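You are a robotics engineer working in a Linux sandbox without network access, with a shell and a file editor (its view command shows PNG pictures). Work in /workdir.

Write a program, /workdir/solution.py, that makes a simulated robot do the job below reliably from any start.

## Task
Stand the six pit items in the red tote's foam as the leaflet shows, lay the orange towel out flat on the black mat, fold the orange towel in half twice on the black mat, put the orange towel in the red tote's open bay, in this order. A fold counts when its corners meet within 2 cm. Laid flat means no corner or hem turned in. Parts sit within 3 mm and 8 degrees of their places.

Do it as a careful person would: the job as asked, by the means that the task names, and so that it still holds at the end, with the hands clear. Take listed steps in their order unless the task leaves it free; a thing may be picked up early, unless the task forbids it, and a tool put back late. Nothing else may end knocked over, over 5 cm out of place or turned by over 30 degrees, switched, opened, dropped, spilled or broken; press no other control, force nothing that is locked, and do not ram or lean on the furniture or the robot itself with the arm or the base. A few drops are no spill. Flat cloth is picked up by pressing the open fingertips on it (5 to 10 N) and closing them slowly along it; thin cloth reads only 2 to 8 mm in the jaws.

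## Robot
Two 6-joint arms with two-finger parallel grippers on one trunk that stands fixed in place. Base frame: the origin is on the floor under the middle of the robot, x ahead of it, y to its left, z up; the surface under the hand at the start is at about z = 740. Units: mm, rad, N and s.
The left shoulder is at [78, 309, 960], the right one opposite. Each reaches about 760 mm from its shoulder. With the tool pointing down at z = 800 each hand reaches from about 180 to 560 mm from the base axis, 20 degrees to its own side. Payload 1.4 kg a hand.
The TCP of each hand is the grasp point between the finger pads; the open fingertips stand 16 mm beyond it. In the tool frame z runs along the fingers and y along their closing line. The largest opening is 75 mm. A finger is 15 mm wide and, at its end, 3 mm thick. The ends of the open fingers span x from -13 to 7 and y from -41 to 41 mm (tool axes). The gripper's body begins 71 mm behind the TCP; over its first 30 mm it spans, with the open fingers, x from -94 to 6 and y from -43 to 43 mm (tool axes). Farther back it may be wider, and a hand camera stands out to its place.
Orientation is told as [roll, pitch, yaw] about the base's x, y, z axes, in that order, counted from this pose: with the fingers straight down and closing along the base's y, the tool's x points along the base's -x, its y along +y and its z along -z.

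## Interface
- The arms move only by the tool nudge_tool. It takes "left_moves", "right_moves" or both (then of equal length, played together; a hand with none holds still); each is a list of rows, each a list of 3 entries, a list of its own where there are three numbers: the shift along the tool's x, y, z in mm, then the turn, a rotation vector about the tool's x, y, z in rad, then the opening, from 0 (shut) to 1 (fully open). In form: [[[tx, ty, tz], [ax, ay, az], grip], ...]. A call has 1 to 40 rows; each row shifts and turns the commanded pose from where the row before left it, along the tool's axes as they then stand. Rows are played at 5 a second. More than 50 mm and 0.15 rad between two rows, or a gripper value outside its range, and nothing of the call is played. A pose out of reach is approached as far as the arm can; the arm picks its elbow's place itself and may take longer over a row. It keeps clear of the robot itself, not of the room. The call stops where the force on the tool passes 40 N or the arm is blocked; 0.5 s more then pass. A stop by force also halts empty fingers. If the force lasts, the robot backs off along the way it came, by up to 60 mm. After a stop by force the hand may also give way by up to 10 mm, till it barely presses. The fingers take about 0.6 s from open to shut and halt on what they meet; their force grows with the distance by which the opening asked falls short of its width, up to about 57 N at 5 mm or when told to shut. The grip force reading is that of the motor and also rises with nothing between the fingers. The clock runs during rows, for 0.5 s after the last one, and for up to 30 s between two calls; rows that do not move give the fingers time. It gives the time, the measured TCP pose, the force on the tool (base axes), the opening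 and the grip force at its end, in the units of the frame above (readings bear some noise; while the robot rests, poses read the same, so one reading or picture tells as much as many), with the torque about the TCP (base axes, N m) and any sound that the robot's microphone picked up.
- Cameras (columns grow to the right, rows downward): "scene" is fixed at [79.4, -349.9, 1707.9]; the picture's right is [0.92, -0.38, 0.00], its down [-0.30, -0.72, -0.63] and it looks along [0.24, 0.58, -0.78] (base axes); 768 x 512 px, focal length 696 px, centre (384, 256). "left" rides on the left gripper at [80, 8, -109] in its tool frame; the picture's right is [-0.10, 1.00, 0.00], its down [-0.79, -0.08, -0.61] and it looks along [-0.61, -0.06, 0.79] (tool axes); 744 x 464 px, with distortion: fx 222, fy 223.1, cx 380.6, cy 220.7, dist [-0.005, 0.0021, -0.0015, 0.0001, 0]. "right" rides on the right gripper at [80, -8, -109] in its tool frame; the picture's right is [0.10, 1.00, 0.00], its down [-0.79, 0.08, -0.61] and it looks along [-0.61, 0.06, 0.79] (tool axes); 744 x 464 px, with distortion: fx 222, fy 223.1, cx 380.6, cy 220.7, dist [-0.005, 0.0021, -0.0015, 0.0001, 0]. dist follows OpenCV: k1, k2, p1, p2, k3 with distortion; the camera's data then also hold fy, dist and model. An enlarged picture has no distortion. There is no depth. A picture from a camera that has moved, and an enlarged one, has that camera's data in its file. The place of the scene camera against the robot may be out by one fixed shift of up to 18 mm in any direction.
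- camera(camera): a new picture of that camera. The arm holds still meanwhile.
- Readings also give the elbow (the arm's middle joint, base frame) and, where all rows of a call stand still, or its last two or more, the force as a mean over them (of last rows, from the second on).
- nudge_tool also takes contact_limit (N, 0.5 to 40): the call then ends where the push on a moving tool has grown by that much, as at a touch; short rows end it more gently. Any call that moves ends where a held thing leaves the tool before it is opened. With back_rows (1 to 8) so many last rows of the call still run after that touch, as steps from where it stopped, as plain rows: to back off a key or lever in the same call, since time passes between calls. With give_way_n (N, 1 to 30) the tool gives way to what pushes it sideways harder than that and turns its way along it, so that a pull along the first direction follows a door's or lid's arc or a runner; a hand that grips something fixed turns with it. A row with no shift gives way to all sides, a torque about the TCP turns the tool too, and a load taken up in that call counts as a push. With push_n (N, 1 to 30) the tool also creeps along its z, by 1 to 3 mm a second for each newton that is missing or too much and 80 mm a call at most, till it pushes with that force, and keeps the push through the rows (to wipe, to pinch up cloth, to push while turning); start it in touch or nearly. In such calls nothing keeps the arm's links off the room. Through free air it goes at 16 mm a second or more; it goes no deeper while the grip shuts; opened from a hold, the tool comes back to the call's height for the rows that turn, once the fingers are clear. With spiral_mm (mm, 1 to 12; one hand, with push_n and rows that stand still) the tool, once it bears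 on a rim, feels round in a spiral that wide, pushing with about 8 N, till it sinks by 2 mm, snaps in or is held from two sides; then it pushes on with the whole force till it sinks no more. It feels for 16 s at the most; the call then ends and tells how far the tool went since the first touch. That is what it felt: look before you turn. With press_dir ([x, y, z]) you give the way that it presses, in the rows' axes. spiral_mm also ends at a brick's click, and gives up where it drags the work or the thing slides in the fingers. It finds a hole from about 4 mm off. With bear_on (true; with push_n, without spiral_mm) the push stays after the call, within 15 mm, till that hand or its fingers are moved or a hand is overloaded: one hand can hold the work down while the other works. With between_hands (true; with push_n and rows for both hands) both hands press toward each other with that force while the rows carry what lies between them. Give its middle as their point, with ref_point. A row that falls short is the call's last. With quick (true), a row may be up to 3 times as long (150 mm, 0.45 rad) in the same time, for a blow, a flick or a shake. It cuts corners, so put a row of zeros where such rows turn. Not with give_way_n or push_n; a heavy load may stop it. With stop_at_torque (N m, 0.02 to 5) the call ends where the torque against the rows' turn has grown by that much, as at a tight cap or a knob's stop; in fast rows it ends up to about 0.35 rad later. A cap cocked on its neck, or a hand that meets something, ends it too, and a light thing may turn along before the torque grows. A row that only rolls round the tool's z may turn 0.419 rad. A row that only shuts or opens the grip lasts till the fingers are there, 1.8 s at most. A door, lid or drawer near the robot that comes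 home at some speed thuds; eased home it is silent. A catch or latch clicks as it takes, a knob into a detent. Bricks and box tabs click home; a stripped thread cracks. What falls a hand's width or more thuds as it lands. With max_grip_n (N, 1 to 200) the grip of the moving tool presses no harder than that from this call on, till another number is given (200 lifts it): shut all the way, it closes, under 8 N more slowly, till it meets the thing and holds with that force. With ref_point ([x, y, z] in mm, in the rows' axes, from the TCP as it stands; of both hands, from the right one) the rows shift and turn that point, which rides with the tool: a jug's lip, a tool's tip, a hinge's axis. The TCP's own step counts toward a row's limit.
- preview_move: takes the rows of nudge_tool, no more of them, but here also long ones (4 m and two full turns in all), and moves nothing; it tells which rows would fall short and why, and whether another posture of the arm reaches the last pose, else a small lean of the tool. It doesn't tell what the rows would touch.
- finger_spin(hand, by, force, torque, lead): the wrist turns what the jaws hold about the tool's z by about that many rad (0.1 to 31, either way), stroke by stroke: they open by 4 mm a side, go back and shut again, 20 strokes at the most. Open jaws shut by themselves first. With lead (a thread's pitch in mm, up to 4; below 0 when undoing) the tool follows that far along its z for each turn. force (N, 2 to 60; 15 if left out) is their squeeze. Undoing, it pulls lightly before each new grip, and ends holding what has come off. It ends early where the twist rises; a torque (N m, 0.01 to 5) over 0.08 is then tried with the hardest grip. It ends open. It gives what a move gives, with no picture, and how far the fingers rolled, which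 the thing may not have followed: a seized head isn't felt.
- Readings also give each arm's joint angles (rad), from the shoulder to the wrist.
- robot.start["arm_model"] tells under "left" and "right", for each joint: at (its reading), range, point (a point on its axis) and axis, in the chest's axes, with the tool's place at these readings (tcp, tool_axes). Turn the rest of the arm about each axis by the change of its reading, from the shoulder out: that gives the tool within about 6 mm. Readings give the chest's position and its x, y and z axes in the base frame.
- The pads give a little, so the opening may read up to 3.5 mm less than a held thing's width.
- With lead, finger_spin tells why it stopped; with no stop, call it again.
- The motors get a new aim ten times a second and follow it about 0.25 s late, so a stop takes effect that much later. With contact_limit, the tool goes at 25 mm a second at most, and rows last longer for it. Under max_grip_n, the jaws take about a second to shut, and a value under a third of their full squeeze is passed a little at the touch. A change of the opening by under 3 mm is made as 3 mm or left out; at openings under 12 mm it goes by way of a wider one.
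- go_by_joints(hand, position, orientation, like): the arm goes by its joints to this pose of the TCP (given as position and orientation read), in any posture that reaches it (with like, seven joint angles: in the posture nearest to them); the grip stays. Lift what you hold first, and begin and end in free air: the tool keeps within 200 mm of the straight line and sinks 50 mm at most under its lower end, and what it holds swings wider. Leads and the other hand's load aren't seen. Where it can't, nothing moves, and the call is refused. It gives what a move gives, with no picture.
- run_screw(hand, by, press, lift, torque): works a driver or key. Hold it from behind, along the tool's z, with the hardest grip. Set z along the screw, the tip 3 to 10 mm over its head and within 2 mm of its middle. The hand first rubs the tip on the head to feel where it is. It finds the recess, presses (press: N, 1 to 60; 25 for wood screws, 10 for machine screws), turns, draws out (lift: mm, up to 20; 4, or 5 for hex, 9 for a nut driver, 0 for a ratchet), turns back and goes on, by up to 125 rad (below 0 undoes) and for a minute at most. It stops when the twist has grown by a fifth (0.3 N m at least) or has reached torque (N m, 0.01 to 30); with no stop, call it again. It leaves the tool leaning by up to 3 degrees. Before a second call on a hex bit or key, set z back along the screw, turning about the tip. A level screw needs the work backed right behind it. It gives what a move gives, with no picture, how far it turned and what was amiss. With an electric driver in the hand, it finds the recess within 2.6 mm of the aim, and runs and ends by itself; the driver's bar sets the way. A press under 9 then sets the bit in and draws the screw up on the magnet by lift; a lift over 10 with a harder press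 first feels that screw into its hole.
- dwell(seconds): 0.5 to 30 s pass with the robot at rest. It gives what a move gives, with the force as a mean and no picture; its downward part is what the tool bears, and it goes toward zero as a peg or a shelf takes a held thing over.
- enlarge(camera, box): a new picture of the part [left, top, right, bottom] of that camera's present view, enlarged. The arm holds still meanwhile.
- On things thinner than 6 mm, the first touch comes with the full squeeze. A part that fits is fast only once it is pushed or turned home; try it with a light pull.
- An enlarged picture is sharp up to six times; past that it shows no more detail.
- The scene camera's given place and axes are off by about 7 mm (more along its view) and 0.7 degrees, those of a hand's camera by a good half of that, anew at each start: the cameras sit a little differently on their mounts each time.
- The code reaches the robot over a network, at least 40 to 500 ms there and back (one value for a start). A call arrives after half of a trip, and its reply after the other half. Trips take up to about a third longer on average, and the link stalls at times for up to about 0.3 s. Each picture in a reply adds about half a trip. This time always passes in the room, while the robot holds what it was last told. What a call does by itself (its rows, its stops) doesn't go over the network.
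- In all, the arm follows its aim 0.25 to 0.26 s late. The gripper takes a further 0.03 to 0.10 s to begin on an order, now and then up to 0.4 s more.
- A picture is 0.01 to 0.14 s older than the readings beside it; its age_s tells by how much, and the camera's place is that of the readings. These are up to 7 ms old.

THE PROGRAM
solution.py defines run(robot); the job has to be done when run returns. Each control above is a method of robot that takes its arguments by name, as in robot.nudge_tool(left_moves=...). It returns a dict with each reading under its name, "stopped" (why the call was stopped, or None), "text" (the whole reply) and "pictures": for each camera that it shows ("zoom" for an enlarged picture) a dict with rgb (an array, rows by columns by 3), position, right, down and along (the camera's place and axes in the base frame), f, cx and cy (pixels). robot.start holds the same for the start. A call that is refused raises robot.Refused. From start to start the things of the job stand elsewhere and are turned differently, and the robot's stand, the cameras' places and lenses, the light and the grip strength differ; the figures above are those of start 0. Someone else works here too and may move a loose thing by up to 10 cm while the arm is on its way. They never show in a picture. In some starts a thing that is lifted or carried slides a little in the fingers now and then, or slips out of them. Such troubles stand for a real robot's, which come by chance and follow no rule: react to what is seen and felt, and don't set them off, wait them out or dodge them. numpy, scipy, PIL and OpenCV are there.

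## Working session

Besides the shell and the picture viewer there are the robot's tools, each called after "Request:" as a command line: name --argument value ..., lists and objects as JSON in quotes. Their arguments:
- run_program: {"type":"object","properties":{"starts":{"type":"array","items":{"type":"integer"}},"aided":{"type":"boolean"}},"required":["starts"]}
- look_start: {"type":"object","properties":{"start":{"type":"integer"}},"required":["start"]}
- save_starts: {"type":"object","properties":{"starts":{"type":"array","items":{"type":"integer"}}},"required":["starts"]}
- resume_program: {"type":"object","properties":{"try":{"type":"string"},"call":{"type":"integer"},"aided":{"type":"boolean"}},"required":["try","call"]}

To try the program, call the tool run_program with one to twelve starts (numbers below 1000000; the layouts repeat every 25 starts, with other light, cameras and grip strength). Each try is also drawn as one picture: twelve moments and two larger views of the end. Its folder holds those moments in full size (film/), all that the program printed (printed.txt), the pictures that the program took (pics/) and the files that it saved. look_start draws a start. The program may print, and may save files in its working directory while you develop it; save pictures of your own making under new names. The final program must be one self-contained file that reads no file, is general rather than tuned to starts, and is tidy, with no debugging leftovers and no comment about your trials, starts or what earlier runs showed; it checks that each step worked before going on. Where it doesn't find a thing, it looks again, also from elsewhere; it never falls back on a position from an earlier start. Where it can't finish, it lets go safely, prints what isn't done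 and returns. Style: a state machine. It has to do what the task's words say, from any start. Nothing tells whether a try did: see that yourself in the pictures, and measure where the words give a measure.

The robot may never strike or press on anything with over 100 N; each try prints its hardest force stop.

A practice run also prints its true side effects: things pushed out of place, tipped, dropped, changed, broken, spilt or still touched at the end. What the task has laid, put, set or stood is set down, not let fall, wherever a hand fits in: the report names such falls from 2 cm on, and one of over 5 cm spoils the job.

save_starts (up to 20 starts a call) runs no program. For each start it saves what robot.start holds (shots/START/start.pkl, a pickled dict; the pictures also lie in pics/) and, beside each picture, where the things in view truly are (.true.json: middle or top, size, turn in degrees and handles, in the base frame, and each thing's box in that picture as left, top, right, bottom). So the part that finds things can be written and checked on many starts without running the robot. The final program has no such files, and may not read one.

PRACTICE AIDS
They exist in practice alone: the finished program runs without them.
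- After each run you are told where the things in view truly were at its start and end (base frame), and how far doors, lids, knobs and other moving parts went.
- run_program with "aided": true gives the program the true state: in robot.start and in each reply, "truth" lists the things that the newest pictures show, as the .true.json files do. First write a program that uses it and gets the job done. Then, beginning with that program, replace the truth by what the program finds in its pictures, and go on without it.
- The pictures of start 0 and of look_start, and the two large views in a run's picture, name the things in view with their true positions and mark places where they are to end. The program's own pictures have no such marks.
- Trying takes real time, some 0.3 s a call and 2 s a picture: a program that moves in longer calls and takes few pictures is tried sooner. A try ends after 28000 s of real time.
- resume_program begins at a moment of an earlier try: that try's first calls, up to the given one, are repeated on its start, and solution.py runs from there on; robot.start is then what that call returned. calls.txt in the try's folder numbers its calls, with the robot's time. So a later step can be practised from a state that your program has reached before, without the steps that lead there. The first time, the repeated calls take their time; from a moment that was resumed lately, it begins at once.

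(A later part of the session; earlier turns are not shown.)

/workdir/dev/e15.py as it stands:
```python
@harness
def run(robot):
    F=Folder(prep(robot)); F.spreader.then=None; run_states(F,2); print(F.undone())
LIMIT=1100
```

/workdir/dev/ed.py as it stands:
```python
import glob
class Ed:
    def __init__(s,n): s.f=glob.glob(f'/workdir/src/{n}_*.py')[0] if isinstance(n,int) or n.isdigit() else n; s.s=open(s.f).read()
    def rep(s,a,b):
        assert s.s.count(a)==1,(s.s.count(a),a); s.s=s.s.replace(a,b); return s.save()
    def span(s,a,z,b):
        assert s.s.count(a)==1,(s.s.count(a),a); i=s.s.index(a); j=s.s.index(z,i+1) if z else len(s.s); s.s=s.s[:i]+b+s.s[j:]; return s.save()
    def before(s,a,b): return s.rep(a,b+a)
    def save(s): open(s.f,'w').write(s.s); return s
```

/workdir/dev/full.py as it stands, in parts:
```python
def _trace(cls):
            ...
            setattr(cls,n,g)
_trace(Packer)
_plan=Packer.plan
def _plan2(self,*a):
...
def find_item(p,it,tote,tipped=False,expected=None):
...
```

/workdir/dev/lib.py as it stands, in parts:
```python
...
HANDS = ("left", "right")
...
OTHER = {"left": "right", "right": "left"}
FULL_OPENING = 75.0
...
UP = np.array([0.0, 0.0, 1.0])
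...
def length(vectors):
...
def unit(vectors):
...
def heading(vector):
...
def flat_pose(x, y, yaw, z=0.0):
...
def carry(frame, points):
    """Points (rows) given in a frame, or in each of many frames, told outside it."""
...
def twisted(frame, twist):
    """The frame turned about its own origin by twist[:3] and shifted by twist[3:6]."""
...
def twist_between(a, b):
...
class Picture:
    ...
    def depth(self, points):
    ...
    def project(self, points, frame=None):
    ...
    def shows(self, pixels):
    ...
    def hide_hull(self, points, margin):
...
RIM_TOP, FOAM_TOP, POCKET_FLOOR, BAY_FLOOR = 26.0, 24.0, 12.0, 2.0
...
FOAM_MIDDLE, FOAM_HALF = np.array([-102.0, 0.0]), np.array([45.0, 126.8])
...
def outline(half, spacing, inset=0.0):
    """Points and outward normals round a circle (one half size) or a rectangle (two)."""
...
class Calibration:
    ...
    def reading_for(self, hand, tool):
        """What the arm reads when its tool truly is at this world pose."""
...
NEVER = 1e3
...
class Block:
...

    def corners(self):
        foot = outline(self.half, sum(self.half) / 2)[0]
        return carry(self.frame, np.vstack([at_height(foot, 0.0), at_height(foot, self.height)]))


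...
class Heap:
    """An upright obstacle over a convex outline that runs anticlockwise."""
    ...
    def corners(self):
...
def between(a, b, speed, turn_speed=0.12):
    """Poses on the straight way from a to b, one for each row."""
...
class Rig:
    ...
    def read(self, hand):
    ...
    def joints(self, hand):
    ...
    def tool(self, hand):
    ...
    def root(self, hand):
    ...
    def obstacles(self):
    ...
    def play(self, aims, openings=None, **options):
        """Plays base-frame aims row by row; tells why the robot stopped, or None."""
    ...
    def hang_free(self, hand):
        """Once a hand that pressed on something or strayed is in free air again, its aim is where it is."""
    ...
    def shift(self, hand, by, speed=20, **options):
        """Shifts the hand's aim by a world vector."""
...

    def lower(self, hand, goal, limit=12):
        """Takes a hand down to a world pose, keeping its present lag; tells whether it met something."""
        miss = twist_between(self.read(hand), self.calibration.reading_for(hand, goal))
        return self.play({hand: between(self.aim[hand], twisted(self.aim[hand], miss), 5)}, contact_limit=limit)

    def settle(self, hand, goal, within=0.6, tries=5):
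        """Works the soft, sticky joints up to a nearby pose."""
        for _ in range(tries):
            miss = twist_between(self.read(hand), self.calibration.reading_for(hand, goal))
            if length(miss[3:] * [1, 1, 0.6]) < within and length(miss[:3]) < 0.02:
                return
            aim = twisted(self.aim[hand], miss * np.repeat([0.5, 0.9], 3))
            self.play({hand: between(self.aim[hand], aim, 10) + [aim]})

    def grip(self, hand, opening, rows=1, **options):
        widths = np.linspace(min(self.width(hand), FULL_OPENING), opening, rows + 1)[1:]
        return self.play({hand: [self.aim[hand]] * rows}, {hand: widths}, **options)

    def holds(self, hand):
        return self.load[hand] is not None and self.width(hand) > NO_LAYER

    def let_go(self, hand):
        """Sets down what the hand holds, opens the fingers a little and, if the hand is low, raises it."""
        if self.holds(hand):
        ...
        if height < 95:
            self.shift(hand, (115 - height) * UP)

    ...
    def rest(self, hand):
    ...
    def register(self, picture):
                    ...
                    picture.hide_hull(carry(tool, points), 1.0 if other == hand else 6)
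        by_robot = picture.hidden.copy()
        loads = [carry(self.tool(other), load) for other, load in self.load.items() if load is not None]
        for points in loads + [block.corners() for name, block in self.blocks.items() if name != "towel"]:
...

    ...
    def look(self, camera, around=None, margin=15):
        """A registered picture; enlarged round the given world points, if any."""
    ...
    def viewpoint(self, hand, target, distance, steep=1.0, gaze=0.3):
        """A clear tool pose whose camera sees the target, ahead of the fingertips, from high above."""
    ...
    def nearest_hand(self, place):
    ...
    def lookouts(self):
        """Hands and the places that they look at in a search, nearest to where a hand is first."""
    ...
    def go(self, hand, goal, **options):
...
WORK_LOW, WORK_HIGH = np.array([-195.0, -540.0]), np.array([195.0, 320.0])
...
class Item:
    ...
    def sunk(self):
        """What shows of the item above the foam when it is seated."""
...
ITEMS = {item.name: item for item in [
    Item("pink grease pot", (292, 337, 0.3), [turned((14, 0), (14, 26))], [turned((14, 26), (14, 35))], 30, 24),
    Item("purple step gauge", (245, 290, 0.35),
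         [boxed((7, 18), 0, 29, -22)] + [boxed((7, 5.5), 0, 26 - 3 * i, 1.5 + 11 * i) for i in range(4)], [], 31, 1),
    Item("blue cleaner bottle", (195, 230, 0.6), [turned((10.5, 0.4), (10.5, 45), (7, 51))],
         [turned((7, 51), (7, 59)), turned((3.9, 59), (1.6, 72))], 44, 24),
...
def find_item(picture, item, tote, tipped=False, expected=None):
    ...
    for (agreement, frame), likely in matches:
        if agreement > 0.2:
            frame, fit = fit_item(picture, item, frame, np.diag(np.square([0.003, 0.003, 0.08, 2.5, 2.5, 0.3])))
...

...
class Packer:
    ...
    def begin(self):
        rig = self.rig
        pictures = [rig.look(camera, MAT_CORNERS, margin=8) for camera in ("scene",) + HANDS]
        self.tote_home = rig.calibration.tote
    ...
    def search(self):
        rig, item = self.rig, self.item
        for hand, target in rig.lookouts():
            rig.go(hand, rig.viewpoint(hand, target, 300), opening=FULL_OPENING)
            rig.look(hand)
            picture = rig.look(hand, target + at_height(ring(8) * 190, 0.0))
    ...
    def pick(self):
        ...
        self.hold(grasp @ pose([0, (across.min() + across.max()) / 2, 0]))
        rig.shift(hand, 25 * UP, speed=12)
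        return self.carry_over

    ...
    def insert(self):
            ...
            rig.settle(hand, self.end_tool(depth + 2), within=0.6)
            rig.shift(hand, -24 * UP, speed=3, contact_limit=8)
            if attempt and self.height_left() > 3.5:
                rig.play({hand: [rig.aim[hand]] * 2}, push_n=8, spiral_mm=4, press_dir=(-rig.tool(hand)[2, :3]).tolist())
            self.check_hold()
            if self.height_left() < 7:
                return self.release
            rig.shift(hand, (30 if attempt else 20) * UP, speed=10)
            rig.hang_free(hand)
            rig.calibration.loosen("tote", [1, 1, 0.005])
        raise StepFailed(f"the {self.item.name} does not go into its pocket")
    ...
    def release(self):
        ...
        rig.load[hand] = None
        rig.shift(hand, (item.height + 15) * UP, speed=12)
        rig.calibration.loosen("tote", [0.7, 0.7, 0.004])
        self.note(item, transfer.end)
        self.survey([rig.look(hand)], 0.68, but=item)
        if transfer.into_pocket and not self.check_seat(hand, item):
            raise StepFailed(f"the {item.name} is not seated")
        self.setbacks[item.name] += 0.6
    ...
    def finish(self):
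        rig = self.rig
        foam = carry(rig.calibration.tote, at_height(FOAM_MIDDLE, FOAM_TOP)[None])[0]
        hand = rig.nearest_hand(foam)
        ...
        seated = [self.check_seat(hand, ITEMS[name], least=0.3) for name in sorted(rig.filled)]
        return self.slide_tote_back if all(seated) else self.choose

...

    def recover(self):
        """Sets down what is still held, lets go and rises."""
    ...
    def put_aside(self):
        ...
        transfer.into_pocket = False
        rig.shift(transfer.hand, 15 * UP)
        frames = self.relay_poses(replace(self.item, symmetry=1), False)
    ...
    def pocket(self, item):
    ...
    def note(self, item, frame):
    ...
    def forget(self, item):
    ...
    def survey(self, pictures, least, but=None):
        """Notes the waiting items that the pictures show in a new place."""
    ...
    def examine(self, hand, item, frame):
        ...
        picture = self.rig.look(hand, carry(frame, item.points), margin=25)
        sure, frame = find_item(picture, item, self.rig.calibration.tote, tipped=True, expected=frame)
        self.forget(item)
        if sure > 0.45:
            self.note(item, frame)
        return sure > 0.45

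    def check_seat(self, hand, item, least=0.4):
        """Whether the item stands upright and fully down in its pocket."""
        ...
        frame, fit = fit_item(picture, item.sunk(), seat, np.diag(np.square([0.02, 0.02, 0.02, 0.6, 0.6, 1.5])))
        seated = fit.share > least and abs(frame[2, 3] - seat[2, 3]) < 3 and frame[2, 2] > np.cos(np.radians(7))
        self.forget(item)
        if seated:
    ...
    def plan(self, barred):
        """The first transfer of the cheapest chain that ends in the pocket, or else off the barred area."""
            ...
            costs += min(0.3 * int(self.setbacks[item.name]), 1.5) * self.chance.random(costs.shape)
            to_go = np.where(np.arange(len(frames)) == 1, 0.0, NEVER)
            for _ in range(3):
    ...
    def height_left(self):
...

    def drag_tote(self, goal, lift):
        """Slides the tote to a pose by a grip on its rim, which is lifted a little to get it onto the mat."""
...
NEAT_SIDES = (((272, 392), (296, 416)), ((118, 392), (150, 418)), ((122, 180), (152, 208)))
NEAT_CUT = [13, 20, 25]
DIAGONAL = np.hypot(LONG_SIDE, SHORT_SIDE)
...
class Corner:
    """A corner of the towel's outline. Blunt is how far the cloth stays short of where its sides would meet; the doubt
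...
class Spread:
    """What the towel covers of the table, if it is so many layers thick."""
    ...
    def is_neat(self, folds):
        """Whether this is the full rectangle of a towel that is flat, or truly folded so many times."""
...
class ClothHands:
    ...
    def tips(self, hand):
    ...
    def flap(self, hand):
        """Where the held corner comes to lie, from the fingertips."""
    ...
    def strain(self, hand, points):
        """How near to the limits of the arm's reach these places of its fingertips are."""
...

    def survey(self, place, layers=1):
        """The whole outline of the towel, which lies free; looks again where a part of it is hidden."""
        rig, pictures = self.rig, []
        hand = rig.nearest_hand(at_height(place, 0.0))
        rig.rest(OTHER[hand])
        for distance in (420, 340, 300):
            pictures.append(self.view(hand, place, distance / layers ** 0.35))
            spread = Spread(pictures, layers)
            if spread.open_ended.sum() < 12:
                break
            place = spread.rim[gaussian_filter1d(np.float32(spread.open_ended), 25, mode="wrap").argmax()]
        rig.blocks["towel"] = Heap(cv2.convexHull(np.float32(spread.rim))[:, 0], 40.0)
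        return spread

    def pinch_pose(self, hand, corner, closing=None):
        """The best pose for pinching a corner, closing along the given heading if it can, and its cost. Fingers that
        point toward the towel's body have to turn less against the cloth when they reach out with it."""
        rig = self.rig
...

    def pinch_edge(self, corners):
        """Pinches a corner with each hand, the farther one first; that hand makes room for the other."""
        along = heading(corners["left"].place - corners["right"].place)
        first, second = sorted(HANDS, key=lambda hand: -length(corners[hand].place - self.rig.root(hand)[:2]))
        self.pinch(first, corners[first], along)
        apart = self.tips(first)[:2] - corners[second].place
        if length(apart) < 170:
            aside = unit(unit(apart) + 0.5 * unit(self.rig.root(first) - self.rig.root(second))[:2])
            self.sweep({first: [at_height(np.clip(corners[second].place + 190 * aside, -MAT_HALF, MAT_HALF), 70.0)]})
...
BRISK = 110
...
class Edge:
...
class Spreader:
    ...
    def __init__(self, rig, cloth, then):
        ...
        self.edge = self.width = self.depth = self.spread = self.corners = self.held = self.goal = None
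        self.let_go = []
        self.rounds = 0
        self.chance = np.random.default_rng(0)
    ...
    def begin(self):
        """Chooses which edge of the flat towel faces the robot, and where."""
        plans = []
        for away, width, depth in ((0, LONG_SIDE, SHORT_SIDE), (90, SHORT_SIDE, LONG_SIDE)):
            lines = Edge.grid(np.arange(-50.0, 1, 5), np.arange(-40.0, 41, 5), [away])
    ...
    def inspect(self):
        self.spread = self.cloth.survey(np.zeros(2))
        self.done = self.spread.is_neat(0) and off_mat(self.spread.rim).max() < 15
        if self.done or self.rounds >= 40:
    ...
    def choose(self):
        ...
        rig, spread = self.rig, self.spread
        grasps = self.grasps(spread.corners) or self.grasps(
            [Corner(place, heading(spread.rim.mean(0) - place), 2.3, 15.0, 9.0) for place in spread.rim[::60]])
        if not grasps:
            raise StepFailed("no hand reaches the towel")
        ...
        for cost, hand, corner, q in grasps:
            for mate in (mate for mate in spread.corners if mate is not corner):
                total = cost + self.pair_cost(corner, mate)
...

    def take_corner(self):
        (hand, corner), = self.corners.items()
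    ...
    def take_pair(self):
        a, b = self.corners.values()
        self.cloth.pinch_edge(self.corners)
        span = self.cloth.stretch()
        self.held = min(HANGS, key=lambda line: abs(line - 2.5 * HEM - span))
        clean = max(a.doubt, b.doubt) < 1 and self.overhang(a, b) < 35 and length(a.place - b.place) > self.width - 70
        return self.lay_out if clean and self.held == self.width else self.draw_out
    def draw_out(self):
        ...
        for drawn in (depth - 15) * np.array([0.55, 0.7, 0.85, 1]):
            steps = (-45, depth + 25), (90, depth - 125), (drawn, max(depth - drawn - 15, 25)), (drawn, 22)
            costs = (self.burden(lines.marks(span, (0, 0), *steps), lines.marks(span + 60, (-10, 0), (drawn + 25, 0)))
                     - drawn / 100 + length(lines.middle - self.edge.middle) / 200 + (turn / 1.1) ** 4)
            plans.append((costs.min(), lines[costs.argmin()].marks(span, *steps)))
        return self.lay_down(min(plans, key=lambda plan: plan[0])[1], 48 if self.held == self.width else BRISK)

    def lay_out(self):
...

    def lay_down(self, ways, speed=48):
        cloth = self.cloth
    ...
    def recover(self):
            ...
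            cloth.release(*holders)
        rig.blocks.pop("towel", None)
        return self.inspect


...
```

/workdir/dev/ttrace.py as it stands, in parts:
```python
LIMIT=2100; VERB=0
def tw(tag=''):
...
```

```bash
cd /workdir/dev && cat > e_.py <<'EOF'
from ed import Ed
r=Ed(30)
r.span('    def lower(self, hand','    def settle','''    def lower(self, hand, goal, limit=12):
        """Takes a hand down to a world pose, keeping its present lag; tells whether it met something. The joints'
        friction may stop it too, so it goes on more gently for as long as it gets ahead."""
        left = np.inf
        for force in (limit, limit / 2, limit / 2):
            miss = twist_between(self.read(hand), self.calibration.reading_for(hand, goal))
            if length(miss[3:]) > left - 4:
                break
            left = length(miss[3:])
            if not self.play({hand: between(self.aim[hand], twisted(self.aim[hand], miss), 5)}, contact_limit=force):
                return False
        return True

    def lift(self, hand, by, speed=12):
        """Raises a hand until it truly has risen, however deep its aim lay."""
        top = self.tool(hand)[2, 3] + by
        for _ in range(5):
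            self.shift(hand, (top - self.tool(hand)[2, 3]) * UP, speed)
            if self.tool(hand)[2, 3] > top - by / 3:
                break
        self.hang_free(hand)

''')
r.rep('self.shift(hand, (115 - height) * UP)','self.lift(hand, 115 - height, speed=20)')
r.rep('''        by_robot = picture.hidden.copy()
''','''        trunk = self.obstacles()["trunk"].corners(spacing=20)
        if (picture.depth(trunk) > 20).any():
            picture.hide_hull(trunk[picture.depth(trunk) > 20], 0)
        by_robot = picture.hidden.copy()
''')
r.rep('''    def corners(self):
        foot = outline(self.half, sum(self.half) / 2)[0]''','''    def corners(self, spacing=10):
        foot = outline(self.half, spacing)[0]''')
i=Ed(40)
i.rep('''        rig, item = self.rig, self.item
        for hand, target in rig.lookouts():''','''        rig, item = self.rig, self.item
        if self.setbacks[item.name] and self.check_seat(self.view_pocket(self.pocket(item)), item):
            return self.choose
        for hand, target in rig.lookouts():''')
i.rep('''        rig.shift(hand, 25 * UP, speed=12)
''','''        rig.lift(hand, 25)
''')
i.span('            rig.shift(hand, -24 * UP','            if attempt and','''            rig.shift(hand, -24 * UP, speed=3, contact_limit=8)
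            if self.height_left() > 3.5:
                rig.shift(hand, -20 * UP, speed=3, contact_limit=6)
''')
i.rep('''            rig.shift(hand, (30 if attempt else 20) * UP, speed=10)
            rig.hang_free(hand)
''','''            rig.lift(hand, 22)
''')
i.rep('rig.shift(hand, (item.height + 15) * UP, speed=12)','rig.lift(hand, item.height + 15)')
i.rep('rig.shift(transfer.hand, 15 * UP)','rig.lift(transfer.hand, 20)')
i.span('        foam = carry(rig.calibration.tote','        return self.slide_tote_back','''        hand = self.view_pocket(rig.calibration.tote @ flat_pose(*FOAM_MIDDLE, 0, FOAM_TOP))
        seated = [self.check_seat(hand, ITEMS[name]) for name in sorted(rig.filled)]
''')
i.span('    def check_seat(self','        rig = self.rig\n        picture = rig.look(hand, carry(self.pocket','''    def view_pocket(self, pocket):
        rig, hand = self.rig, self.rig.nearest_hand(pocket[:3, 3])
        rig.go(hand, rig.viewpoint(hand, pocket[:3, 3], self.chance.uniform(200, 280)), opening=FULL_OPENING)
        rig.look(hand)
        return hand

    def check_seat(self, hand, item):
        """Whether the item stands upright and fully down in its pocket, as far as it is in sight."""
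''')
i.rep('''        seated = fit.share > least and abs(frame[2, 3] - seat[2, 3]) < 3 and frame[2, 2] > np.cos(np.radians(7))
''','''        seated = (fit.share > 0.45 and abs(frame[2, 3] - seat[2, 3]) < 3.5 and frame[2, 2] > np.cos(np.radians(7))
                  or picture.shows(picture.project(carry(seat, item.sunk().points))).mean() < 0.4 and item.name in rig.filled)
''')
i.rep('''        self.note(item, transfer.end)
''','''        self.note(item, transfer.end)
        if transfer.into_pocket:
            rig.filled.add(item.name)
''')
i.rep('''            to_go = np.where(''','''            costs[1] += 2 * np.arccos(-grasps[0, :, 2, 2]) ** 2
            to_go = np.where(''')
i.rep('''        sure, frame = find_item(picture, item, self.rig.calibration.tote, tipped=True, expected=frame)
        self.forget(item)
        if sure > 0.45:
            self.note(item, frame)
        return sure > 0.45
''','''        sure, found = find_item(picture, item, self.rig.calibration.tote, tipped=True, expected=frame)
        self.forget(item)
        if sure > 0.45 or sure > 0.35 and length((found - frame)[:3, 3]) < 6:
            self.note(item, found)
        return item.name in self.poses
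''')
Ed(35).rep("        if agreement > 0.2:","        if agreement > 0.2 and ((WORK_LOW - 40 < frame[:2, 3]) & (frame[:2, 3] < WORK_HIGH + 40)).all():")
f=Ed('/workdir/dev/full.py'); f.rep("_trace(Packer)\n","")
EOF
python3 e_.py && python3 build.py tw.py ttrace.py e15.py
```

```text
(no output)
```

Request:
resume_program --try "072_start2" --call 354 --aided true

```text
start 2: the program ran to its end; ended at 1402 s after 306 calls; force stops 0; side effects: none; picture: runs/073_start2/film.png
truly, at the start (base frame, mm): yellow oil bottle middle [331.0, 49.0, 781.0], turned -98.0 degrees; blue cleaner bottle middle [533.0, 77.0, 778.0], turned 140.0 degrees; clear wheel tube middle [435.0, 94.0, 766.0], turned -50.0 degrees; green battery tin middle [536.0, 157.0, 759.0], turned -40.0 degrees; purple step gauge middle [372.0, 60.0, 756.0], turned -88.0 degrees; pink grease pot middle [284.0, -58.0, 759.0], turned 54.0 degrees; orange towel middle [460.0, 268.0, 768.0], its own corners [[373.0, 310.0, 745.0], [477.0, 198.0, 745.0], [396.0, 250.0, 769.0], [551.0, 367.0, 746.0]], 22% lying open; black mat top [435.0, 160.0, 742.0], turned -90.0 degrees; red tote's open bay top [471.0, -230.0, 744.0], turned -90.0 degrees; red tote middle [425.0, -230.0, 754.0], turned -90.0 degrees
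truly, at the end (base frame, mm): yellow oil bottle middle [303.0, -137.0, 793.0], turned -127.0 degrees; blue cleaner bottle middle [303.0, -187.0, 790.0], turned 108.0 degrees; clear wheel tube middle [302.0, -241.0, 778.0], turned -66.0 degrees; green battery tin middle [303.0, -307.0, 771.0], turned 90.0 degrees; purple step gauge middle [345.0, -194.0, 768.0], turned -90.0 degrees; pink grease pot middle [344.0, -288.0, 771.0], turned 54.0 degrees; orange towel middle [429.0, 156.0, 745.0], its own corners [[564.0, 351.0, 745.0], [553.0, -43.0, 755.0], [288.0, -28.0, 755.0], [295.0, 353.0, 749.0]], 98% lying open; black mat top [435.0, 160.0, 742.0], turned -90.0 degrees; red tote's open bay top [469.0, -229.0, 744.0], turned -90.0 degrees; black motor box middle [340.0, -470.0, 758.0], turned 7.0 degrees; yellow wheel box middle [348.0, -545.0, 755.0], turned -4.0 degrees; red tote middle [423.0, -229.0, 754.0], turned -90.0 degrees; shipping label middle [508.0, -505.0, 815.0], turned -90.0 degrees; white shell box middle [395.0, -630.0, 774.0], turned 0.0 degrees; label feeder middle [546.0, -505.0, 777.0], turned -90.0 degrees
truly, parts that move: second window handle turns from 0 (shut) to 90 (open) degrees: 0 at the start, 0 to 0 on the way, 0 at the end
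real 1013 s
```

```bash
cd /workdir/dev; ./T 073 150 | grep -v "STATE inspect\|STATE choose\|^TOWEL\|steered"; python3 seq.py 4 0.66 073_start2
```

```text
== /workdir/runs/073_start2/log.txt
STATE begin call 0 real 0
STATE look_at_fingers call 3 real 10
STATE begin call 7 real 18
 BOX 0.48 [ 46 -82] [272 257] (8,-239 0.6) (-103,-62 0.9T) (-10,34 0.0T) (116,88 3.7) (165,-184 15.9)
 NEAT 0 False cut [32,57,52,8]
STATE take_pair call 14 real 30
 corner [ 13 -228] true-seen [-46,48,10]
 PINCH right [ 14 -199] closing 94.0 lean 6.0 width 6.6 tips [ 8 -199 27] true [-49,11,37]
 PINCH left [17 17] closing 94.0 lean 30.0 width 4.4 tips [12 13 29] true [-33,-71,8] [-43,-10,30]
 SPAN 375.73
STATE draw_out call 48 real 128
 BOX 0.45 [98 12] [398 219] (92,-210 2.0) (-72,-79 0.8T) (93,238 7.9) (153,-58 0.7)
 NEAT 0 False cut [39,0,14,154]
STATE trail call 58 real 153
 PINCH right [136 -32] closing 130.0 lean 42.0 width 5.7 tips [130 -30 29] true
 BOX 0.41 [ 31 -102] [324 196] (45,-251 3.1) (-135,-12 0.3T) (-5,30 0.0T) (56,46 2.0) (138,-227 3.1)
 NEAT 0 False cut [45,3,56,45]
STATE take_pair call 76 real 204
 PINCH right [-111 -11] closing -162.0 lean 12.0 width 4.8 tips [-111 -15 21] true [-7,-6,8]
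 PINCH left [ 8 24] closing 18.0 lean 30.0 width 5.1 tips [ 4 27 28] true [-13,21,39]
 SPAN 293.23
STATE draw_out call 99 real 287
 BOX 0.60 [ 83 -79] [356 230] (-41,-241 0.0T) (133,98 8.1) (195,82 4.6) (209,28 21.0) (184,-269 1.6)
 NEAT 0 False cut [9,72,2,20]
STATE take_pair call 112 real 321
 PINCH left [174 56] closing 54.0 lean 30.0 width 10.1 tips [170 52 22] true [-68,-39,3] [-44,1,39]
 PINCH right [ -23 -217] closing 54.0 lean 6.0 width 3.3 tips [ -28 -219 27] true [-8,-1,23]
 SPAN 390.07
STATE draw_out call 132 real 395
 BOX 0.52 [24 48] [421 245] (-83,-32 0.1) (-82,157 0.0T) (179,202 0.4) (107,-179 26.4)
 NEAT 0 False cut [113,89,1,25]
STATE take_pair call 145 real 426
 PINCH right [-35 -26] closing 90.0 lean 36.0 width 3.3 tips [-40 -30 21] true [-39,-31,3]
 PINCH left [-54 150] closing 90.0 lean 6.0 width 4.2 tips [-59 148 27] true [-25,19,3]
 SPAN 399.07
STATE draw_out call 170 real 519
 BOX 0.55 [ 73 -26] [410 225] (53,-237 2.0T) (-4,-141 8.2) (-96,118 0.0T) (111,203 0.2) (104,-235 2.7)
 NEAT 0 False cut [26,14,138,1]
STATE take_pair call 183 real 561
 PINCH right [-70 111] closing 172.0 lean 42.0 width 3.5 tips [-70 105 25] true [3,-4,20]
 corner [ 82 213] true-seen [-43,-33,9]
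 PINCH left [ 72 187] closing -158.0 lean -6.0 width 3.7 tips [ 65 185 25] true [-21,-1,9]
 SPAN 194.37
STATE draw_out call 206 real 659
 BOX 0.70 [ 43 -63] [238 383] (-153,-170 0.0T) (-136,31 1.4) (218,40 9.7) (186,-191 4.9)
 NEAT 0 False cut [3,35,42,19]
STATE trail call 222 real 715
 PINCH left [-134 -153] closing 40.0 lean -0.0 width 4.4 tips [-136 -147 26] true [-3,6,20]
 BOX 0.52 [ 19 -49] [453 182] (-104,-243 0.0T) (-46,34 0.0T) (150,145 1.0) (31,-255 4.6) (-44,-253 9.2)
 NEAT 0 False cut [45,97,39,34]
STATE take_pair call 238 real 773
 PINCH right [ -91 -220] closing 78.0 lean 12.0 width 4.2 tips [ -94 -220 32] true [-15,1,30] [35,28,16]
 PINCH left [-35 11] closing 78.0 lean 30.0 width 6.8 tips [-43 13 30] true [-21,4,39]
 SPAN 322.25
STATE draw_out call 260 real 859
 BOX 0.78 [52 23] [397 241] (-49,-175 0.0T) (-52,222 0.0T) (170,214 5.8) (174,-163 2.6)
 NEAT 0 False cut [19,14,11,12]
STATE take_pair call 273 real 897
 PINCH right [ -39 -151] closing 90.0 lean 18.0 width 5.1 tips [ -44 -149 27] true [-17,1,26]
 corner [-65 198] true-seen [-4,0,5]
 PINCH left [-53 177] closing 90.0 lean 24.0 width 4.2 tips [-58 168 30] true [-21,-10,36]
 SPAN 324.88
STATE lay_out call 293 real 971
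 BOX 0.96 [-4 -6] [400 282] (-149,-193 0.7T) (-140,194 0.0T) (132,193 0.7T) (123,-208 1.9T)
 NEAT 0 True cut [10,4,8,10]
```

View /tmp/m.png

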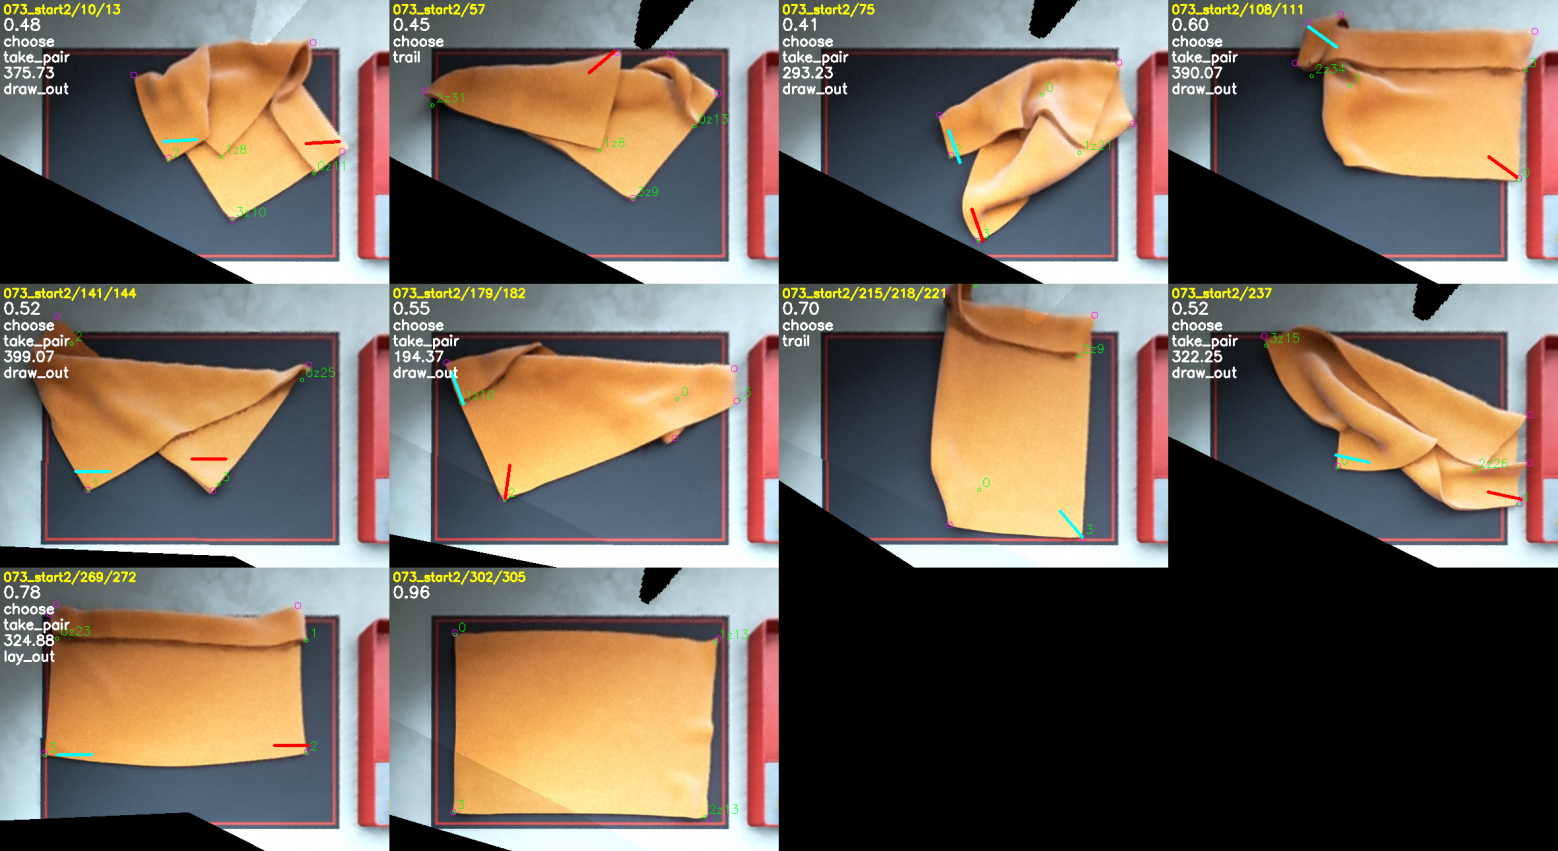

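```bash
cd /workdir/dev && python3 show.py 073 'p(302|305)' 2 1
```

```text
2
```

View /tmp/m.png

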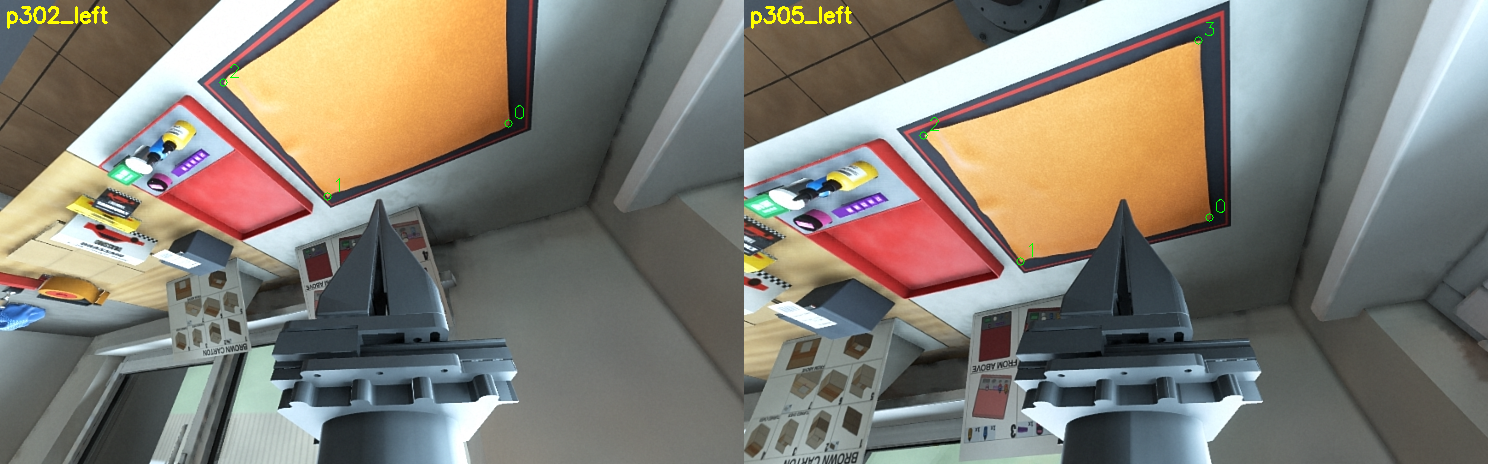

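```bash
cd /workdir/dev && cat > e_.py <<'EOF'
from ed import Ed
c=Ed(45)
c.span('    def survey(self, place','    def pinch_pose','''    def survey(self, place, layers=1):
        """The whole outline of the towel, as a free hand sees it; looks again where a part of it is hidden."""
        rig, pictures = self.rig, []
        hand = min(HANDS, key=lambda hand: length(rig.root(hand)[:2] - place) + NEVER * rig.holds(hand))
        if not rig.holds(OTHER[hand]):
            rig.rest(OTHER[hand])
        for distance in (440, 340, 300):
            pictures.append(self.view(hand, place, distance / layers ** 0.35))
            spread = Spread(pictures, layers)
            unknown = spread.open_ended & (length(spread.rim - self.tips(OTHER[hand])[:2]) > 110)
            if unknown.sum() < 12:
                break
            place = spread.rim[gaussian_filter1d(np.float32(unknown), 25, mode="wrap").argmax()]
        rig.blocks["towel"] = Heap(cv2.convexHull(np.float32(spread.rim))[:, 0], 40.0)
        return spread

''')
c.span('    def pinch_edge(self, corners):','        apart = self.tips','''    def pinch_edge(self, corners):
        """Gets a corner into each hand, the farther one first; that hand makes room for the other."""
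        rig, along = self.rig, heading(corners["left"].place - corners["right"].place)
        second, first = sorted(HANDS, key=lambda hand: length(corners[hand].place - rig.root(hand)[:2]) + NEVER * rig.holds(hand))
        if not rig.holds(first):
            self.pinch(first, corners[first], along)
''')
c.rep('unit(self.rig.root(first) - self.rig.root(second))','unit(rig.root(first) - rig.root(second))')
t=Ed(50)
t.rep('        self.let_go = []\n','        self.kept, self.let_go = {}, []\n')
t.rep('''        self.done = self.spread.is_neat(0) and''','''        self.done = not self.kept and self.spread.is_neat(0) and''')
t.span('        grasps = self.grasps(spread.corners) or','        if not grasps:','''        grasps = self.grasps([corner for corner in spread.corners
                              if all(length(corner.place - kept.place) > 70 for kept in self.kept.values())])
        grasps += [(0.0, hand, corner, rig.joints(hand)) for hand, corner in self.kept.items()]
        grasps = grasps or self.grasps([Corner(place, heading(spread.rim.mean(0) - place), 2.3, 15.0, 9.0)
                                        for place in spread.rim[::60]])
''')
t.rep('for mate in (mate for mate in spread.corners if mate is not corner):','for mate in (mate for mate in spread.corners if length(mate.place - corner.place) > 70):')
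t.span('    def take_corner(self):','    def drag','''    def free_hands(self):
        """Lets go of a kept corner that is not among the chosen ones."""
        for hand, corner in self.kept.items():
            if self.corners.get(hand) is not corner:
                self.cloth.release(hand)
        self.kept = {}

    def take_corner(self):
        (hand, corner), = self.corners.items()
        self.free_hands()
        self.rig.rest(OTHER[hand])
        if not self.rig.holds(hand):
            self.cloth.pinch(hand, corner)
        return hand

''')
t.rep('''        a, b = self.corners.values()
''','''        a, b = self.corners.values()
        self.free_hands()
''')
t.rep('''        return self.lay_down(min(plans, key=lambda plan: plan[0])[1], 48 if self.held == self.width else BRISK)
''','''        return self.lay_down(min(plans, key=lambda plan: plan[0])[1], BRISK, keepers)
''')
t.rep('''        plans = []
        for drawn in''','''        keepers = sorted((hand for hand in HANDS if self.corners[hand].doubt < 1),
                         key=lambda hand: self.corners[hand].doubt - length(self.rig.root(hand)) / 1000)[:1]
        bottom = lines.marks(100 if self.held == DIAGONAL else span, (50, 0))
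        reach = sum(self.cloth.strain(OTHER[hand], bottom[hand][0]) for hand in keepers if self.held != self.width)
        plans = []
        for drawn in''')
t.rep('''            costs = (self.burden(lines.marks(span, (0, 0), *steps),''','''            costs = (reach + self.burden(lines.marks(span, (0, 0), *steps),''')
t.rep('steps = (-45, depth + 25), (90, depth - 125),','steps = (-80, depth + 25), (80, depth - 125),')
t.span('    def lay_down(self','    def recover','''    def lay_down(self, ways, speed=48, keepers=()):
        """Lays the towel along the ways and lets go, but for a corner that is likely to be needed again."""
        cloth = self.cloth
        cloth.lay(ways, speed)
        places = {hand: cloth.tips(hand)[:2] + cloth.flap(hand) for hand in ways}
        self.let_go = list(places.values())
        self.kept = {hand: replace(self.corners[hand], place=places[hand], doubt=self.corners[hand].doubt + 0.2) for hand in keepers}
        cloth.release(*set(ways) - set(keepers))
        return self.inspect

''')
t.rep('''        rig.blocks.pop("towel", None)
''','''        rig.blocks.pop("towel", None)
        self.held, self.kept, self.let_go = None, {}, []
''')
t.rep("clean = max(a.doubt, b.doubt) < 1 and","clean = not kept and max(a.doubt, b.doubt) < 1 and")
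t.rep('''        self.free_hands()
        self.cloth.pinch_edge''','''        self.free_hands()
        kept = any(map(self.rig.holds, HANDS))
        self.cloth.pinch_edge''')
c.rep('NEAT_CUT = [13, 20, 25]','NEAT_CUT = [13, 32, 32]')
x=Ed('/workdir/dev/ttrace.py'); x.rep('LIMIT=2100','LIMIT=2700')
EOF
python3 e_.py && python3 build.py ttrace.py full.py
```

```text
(no output)
```

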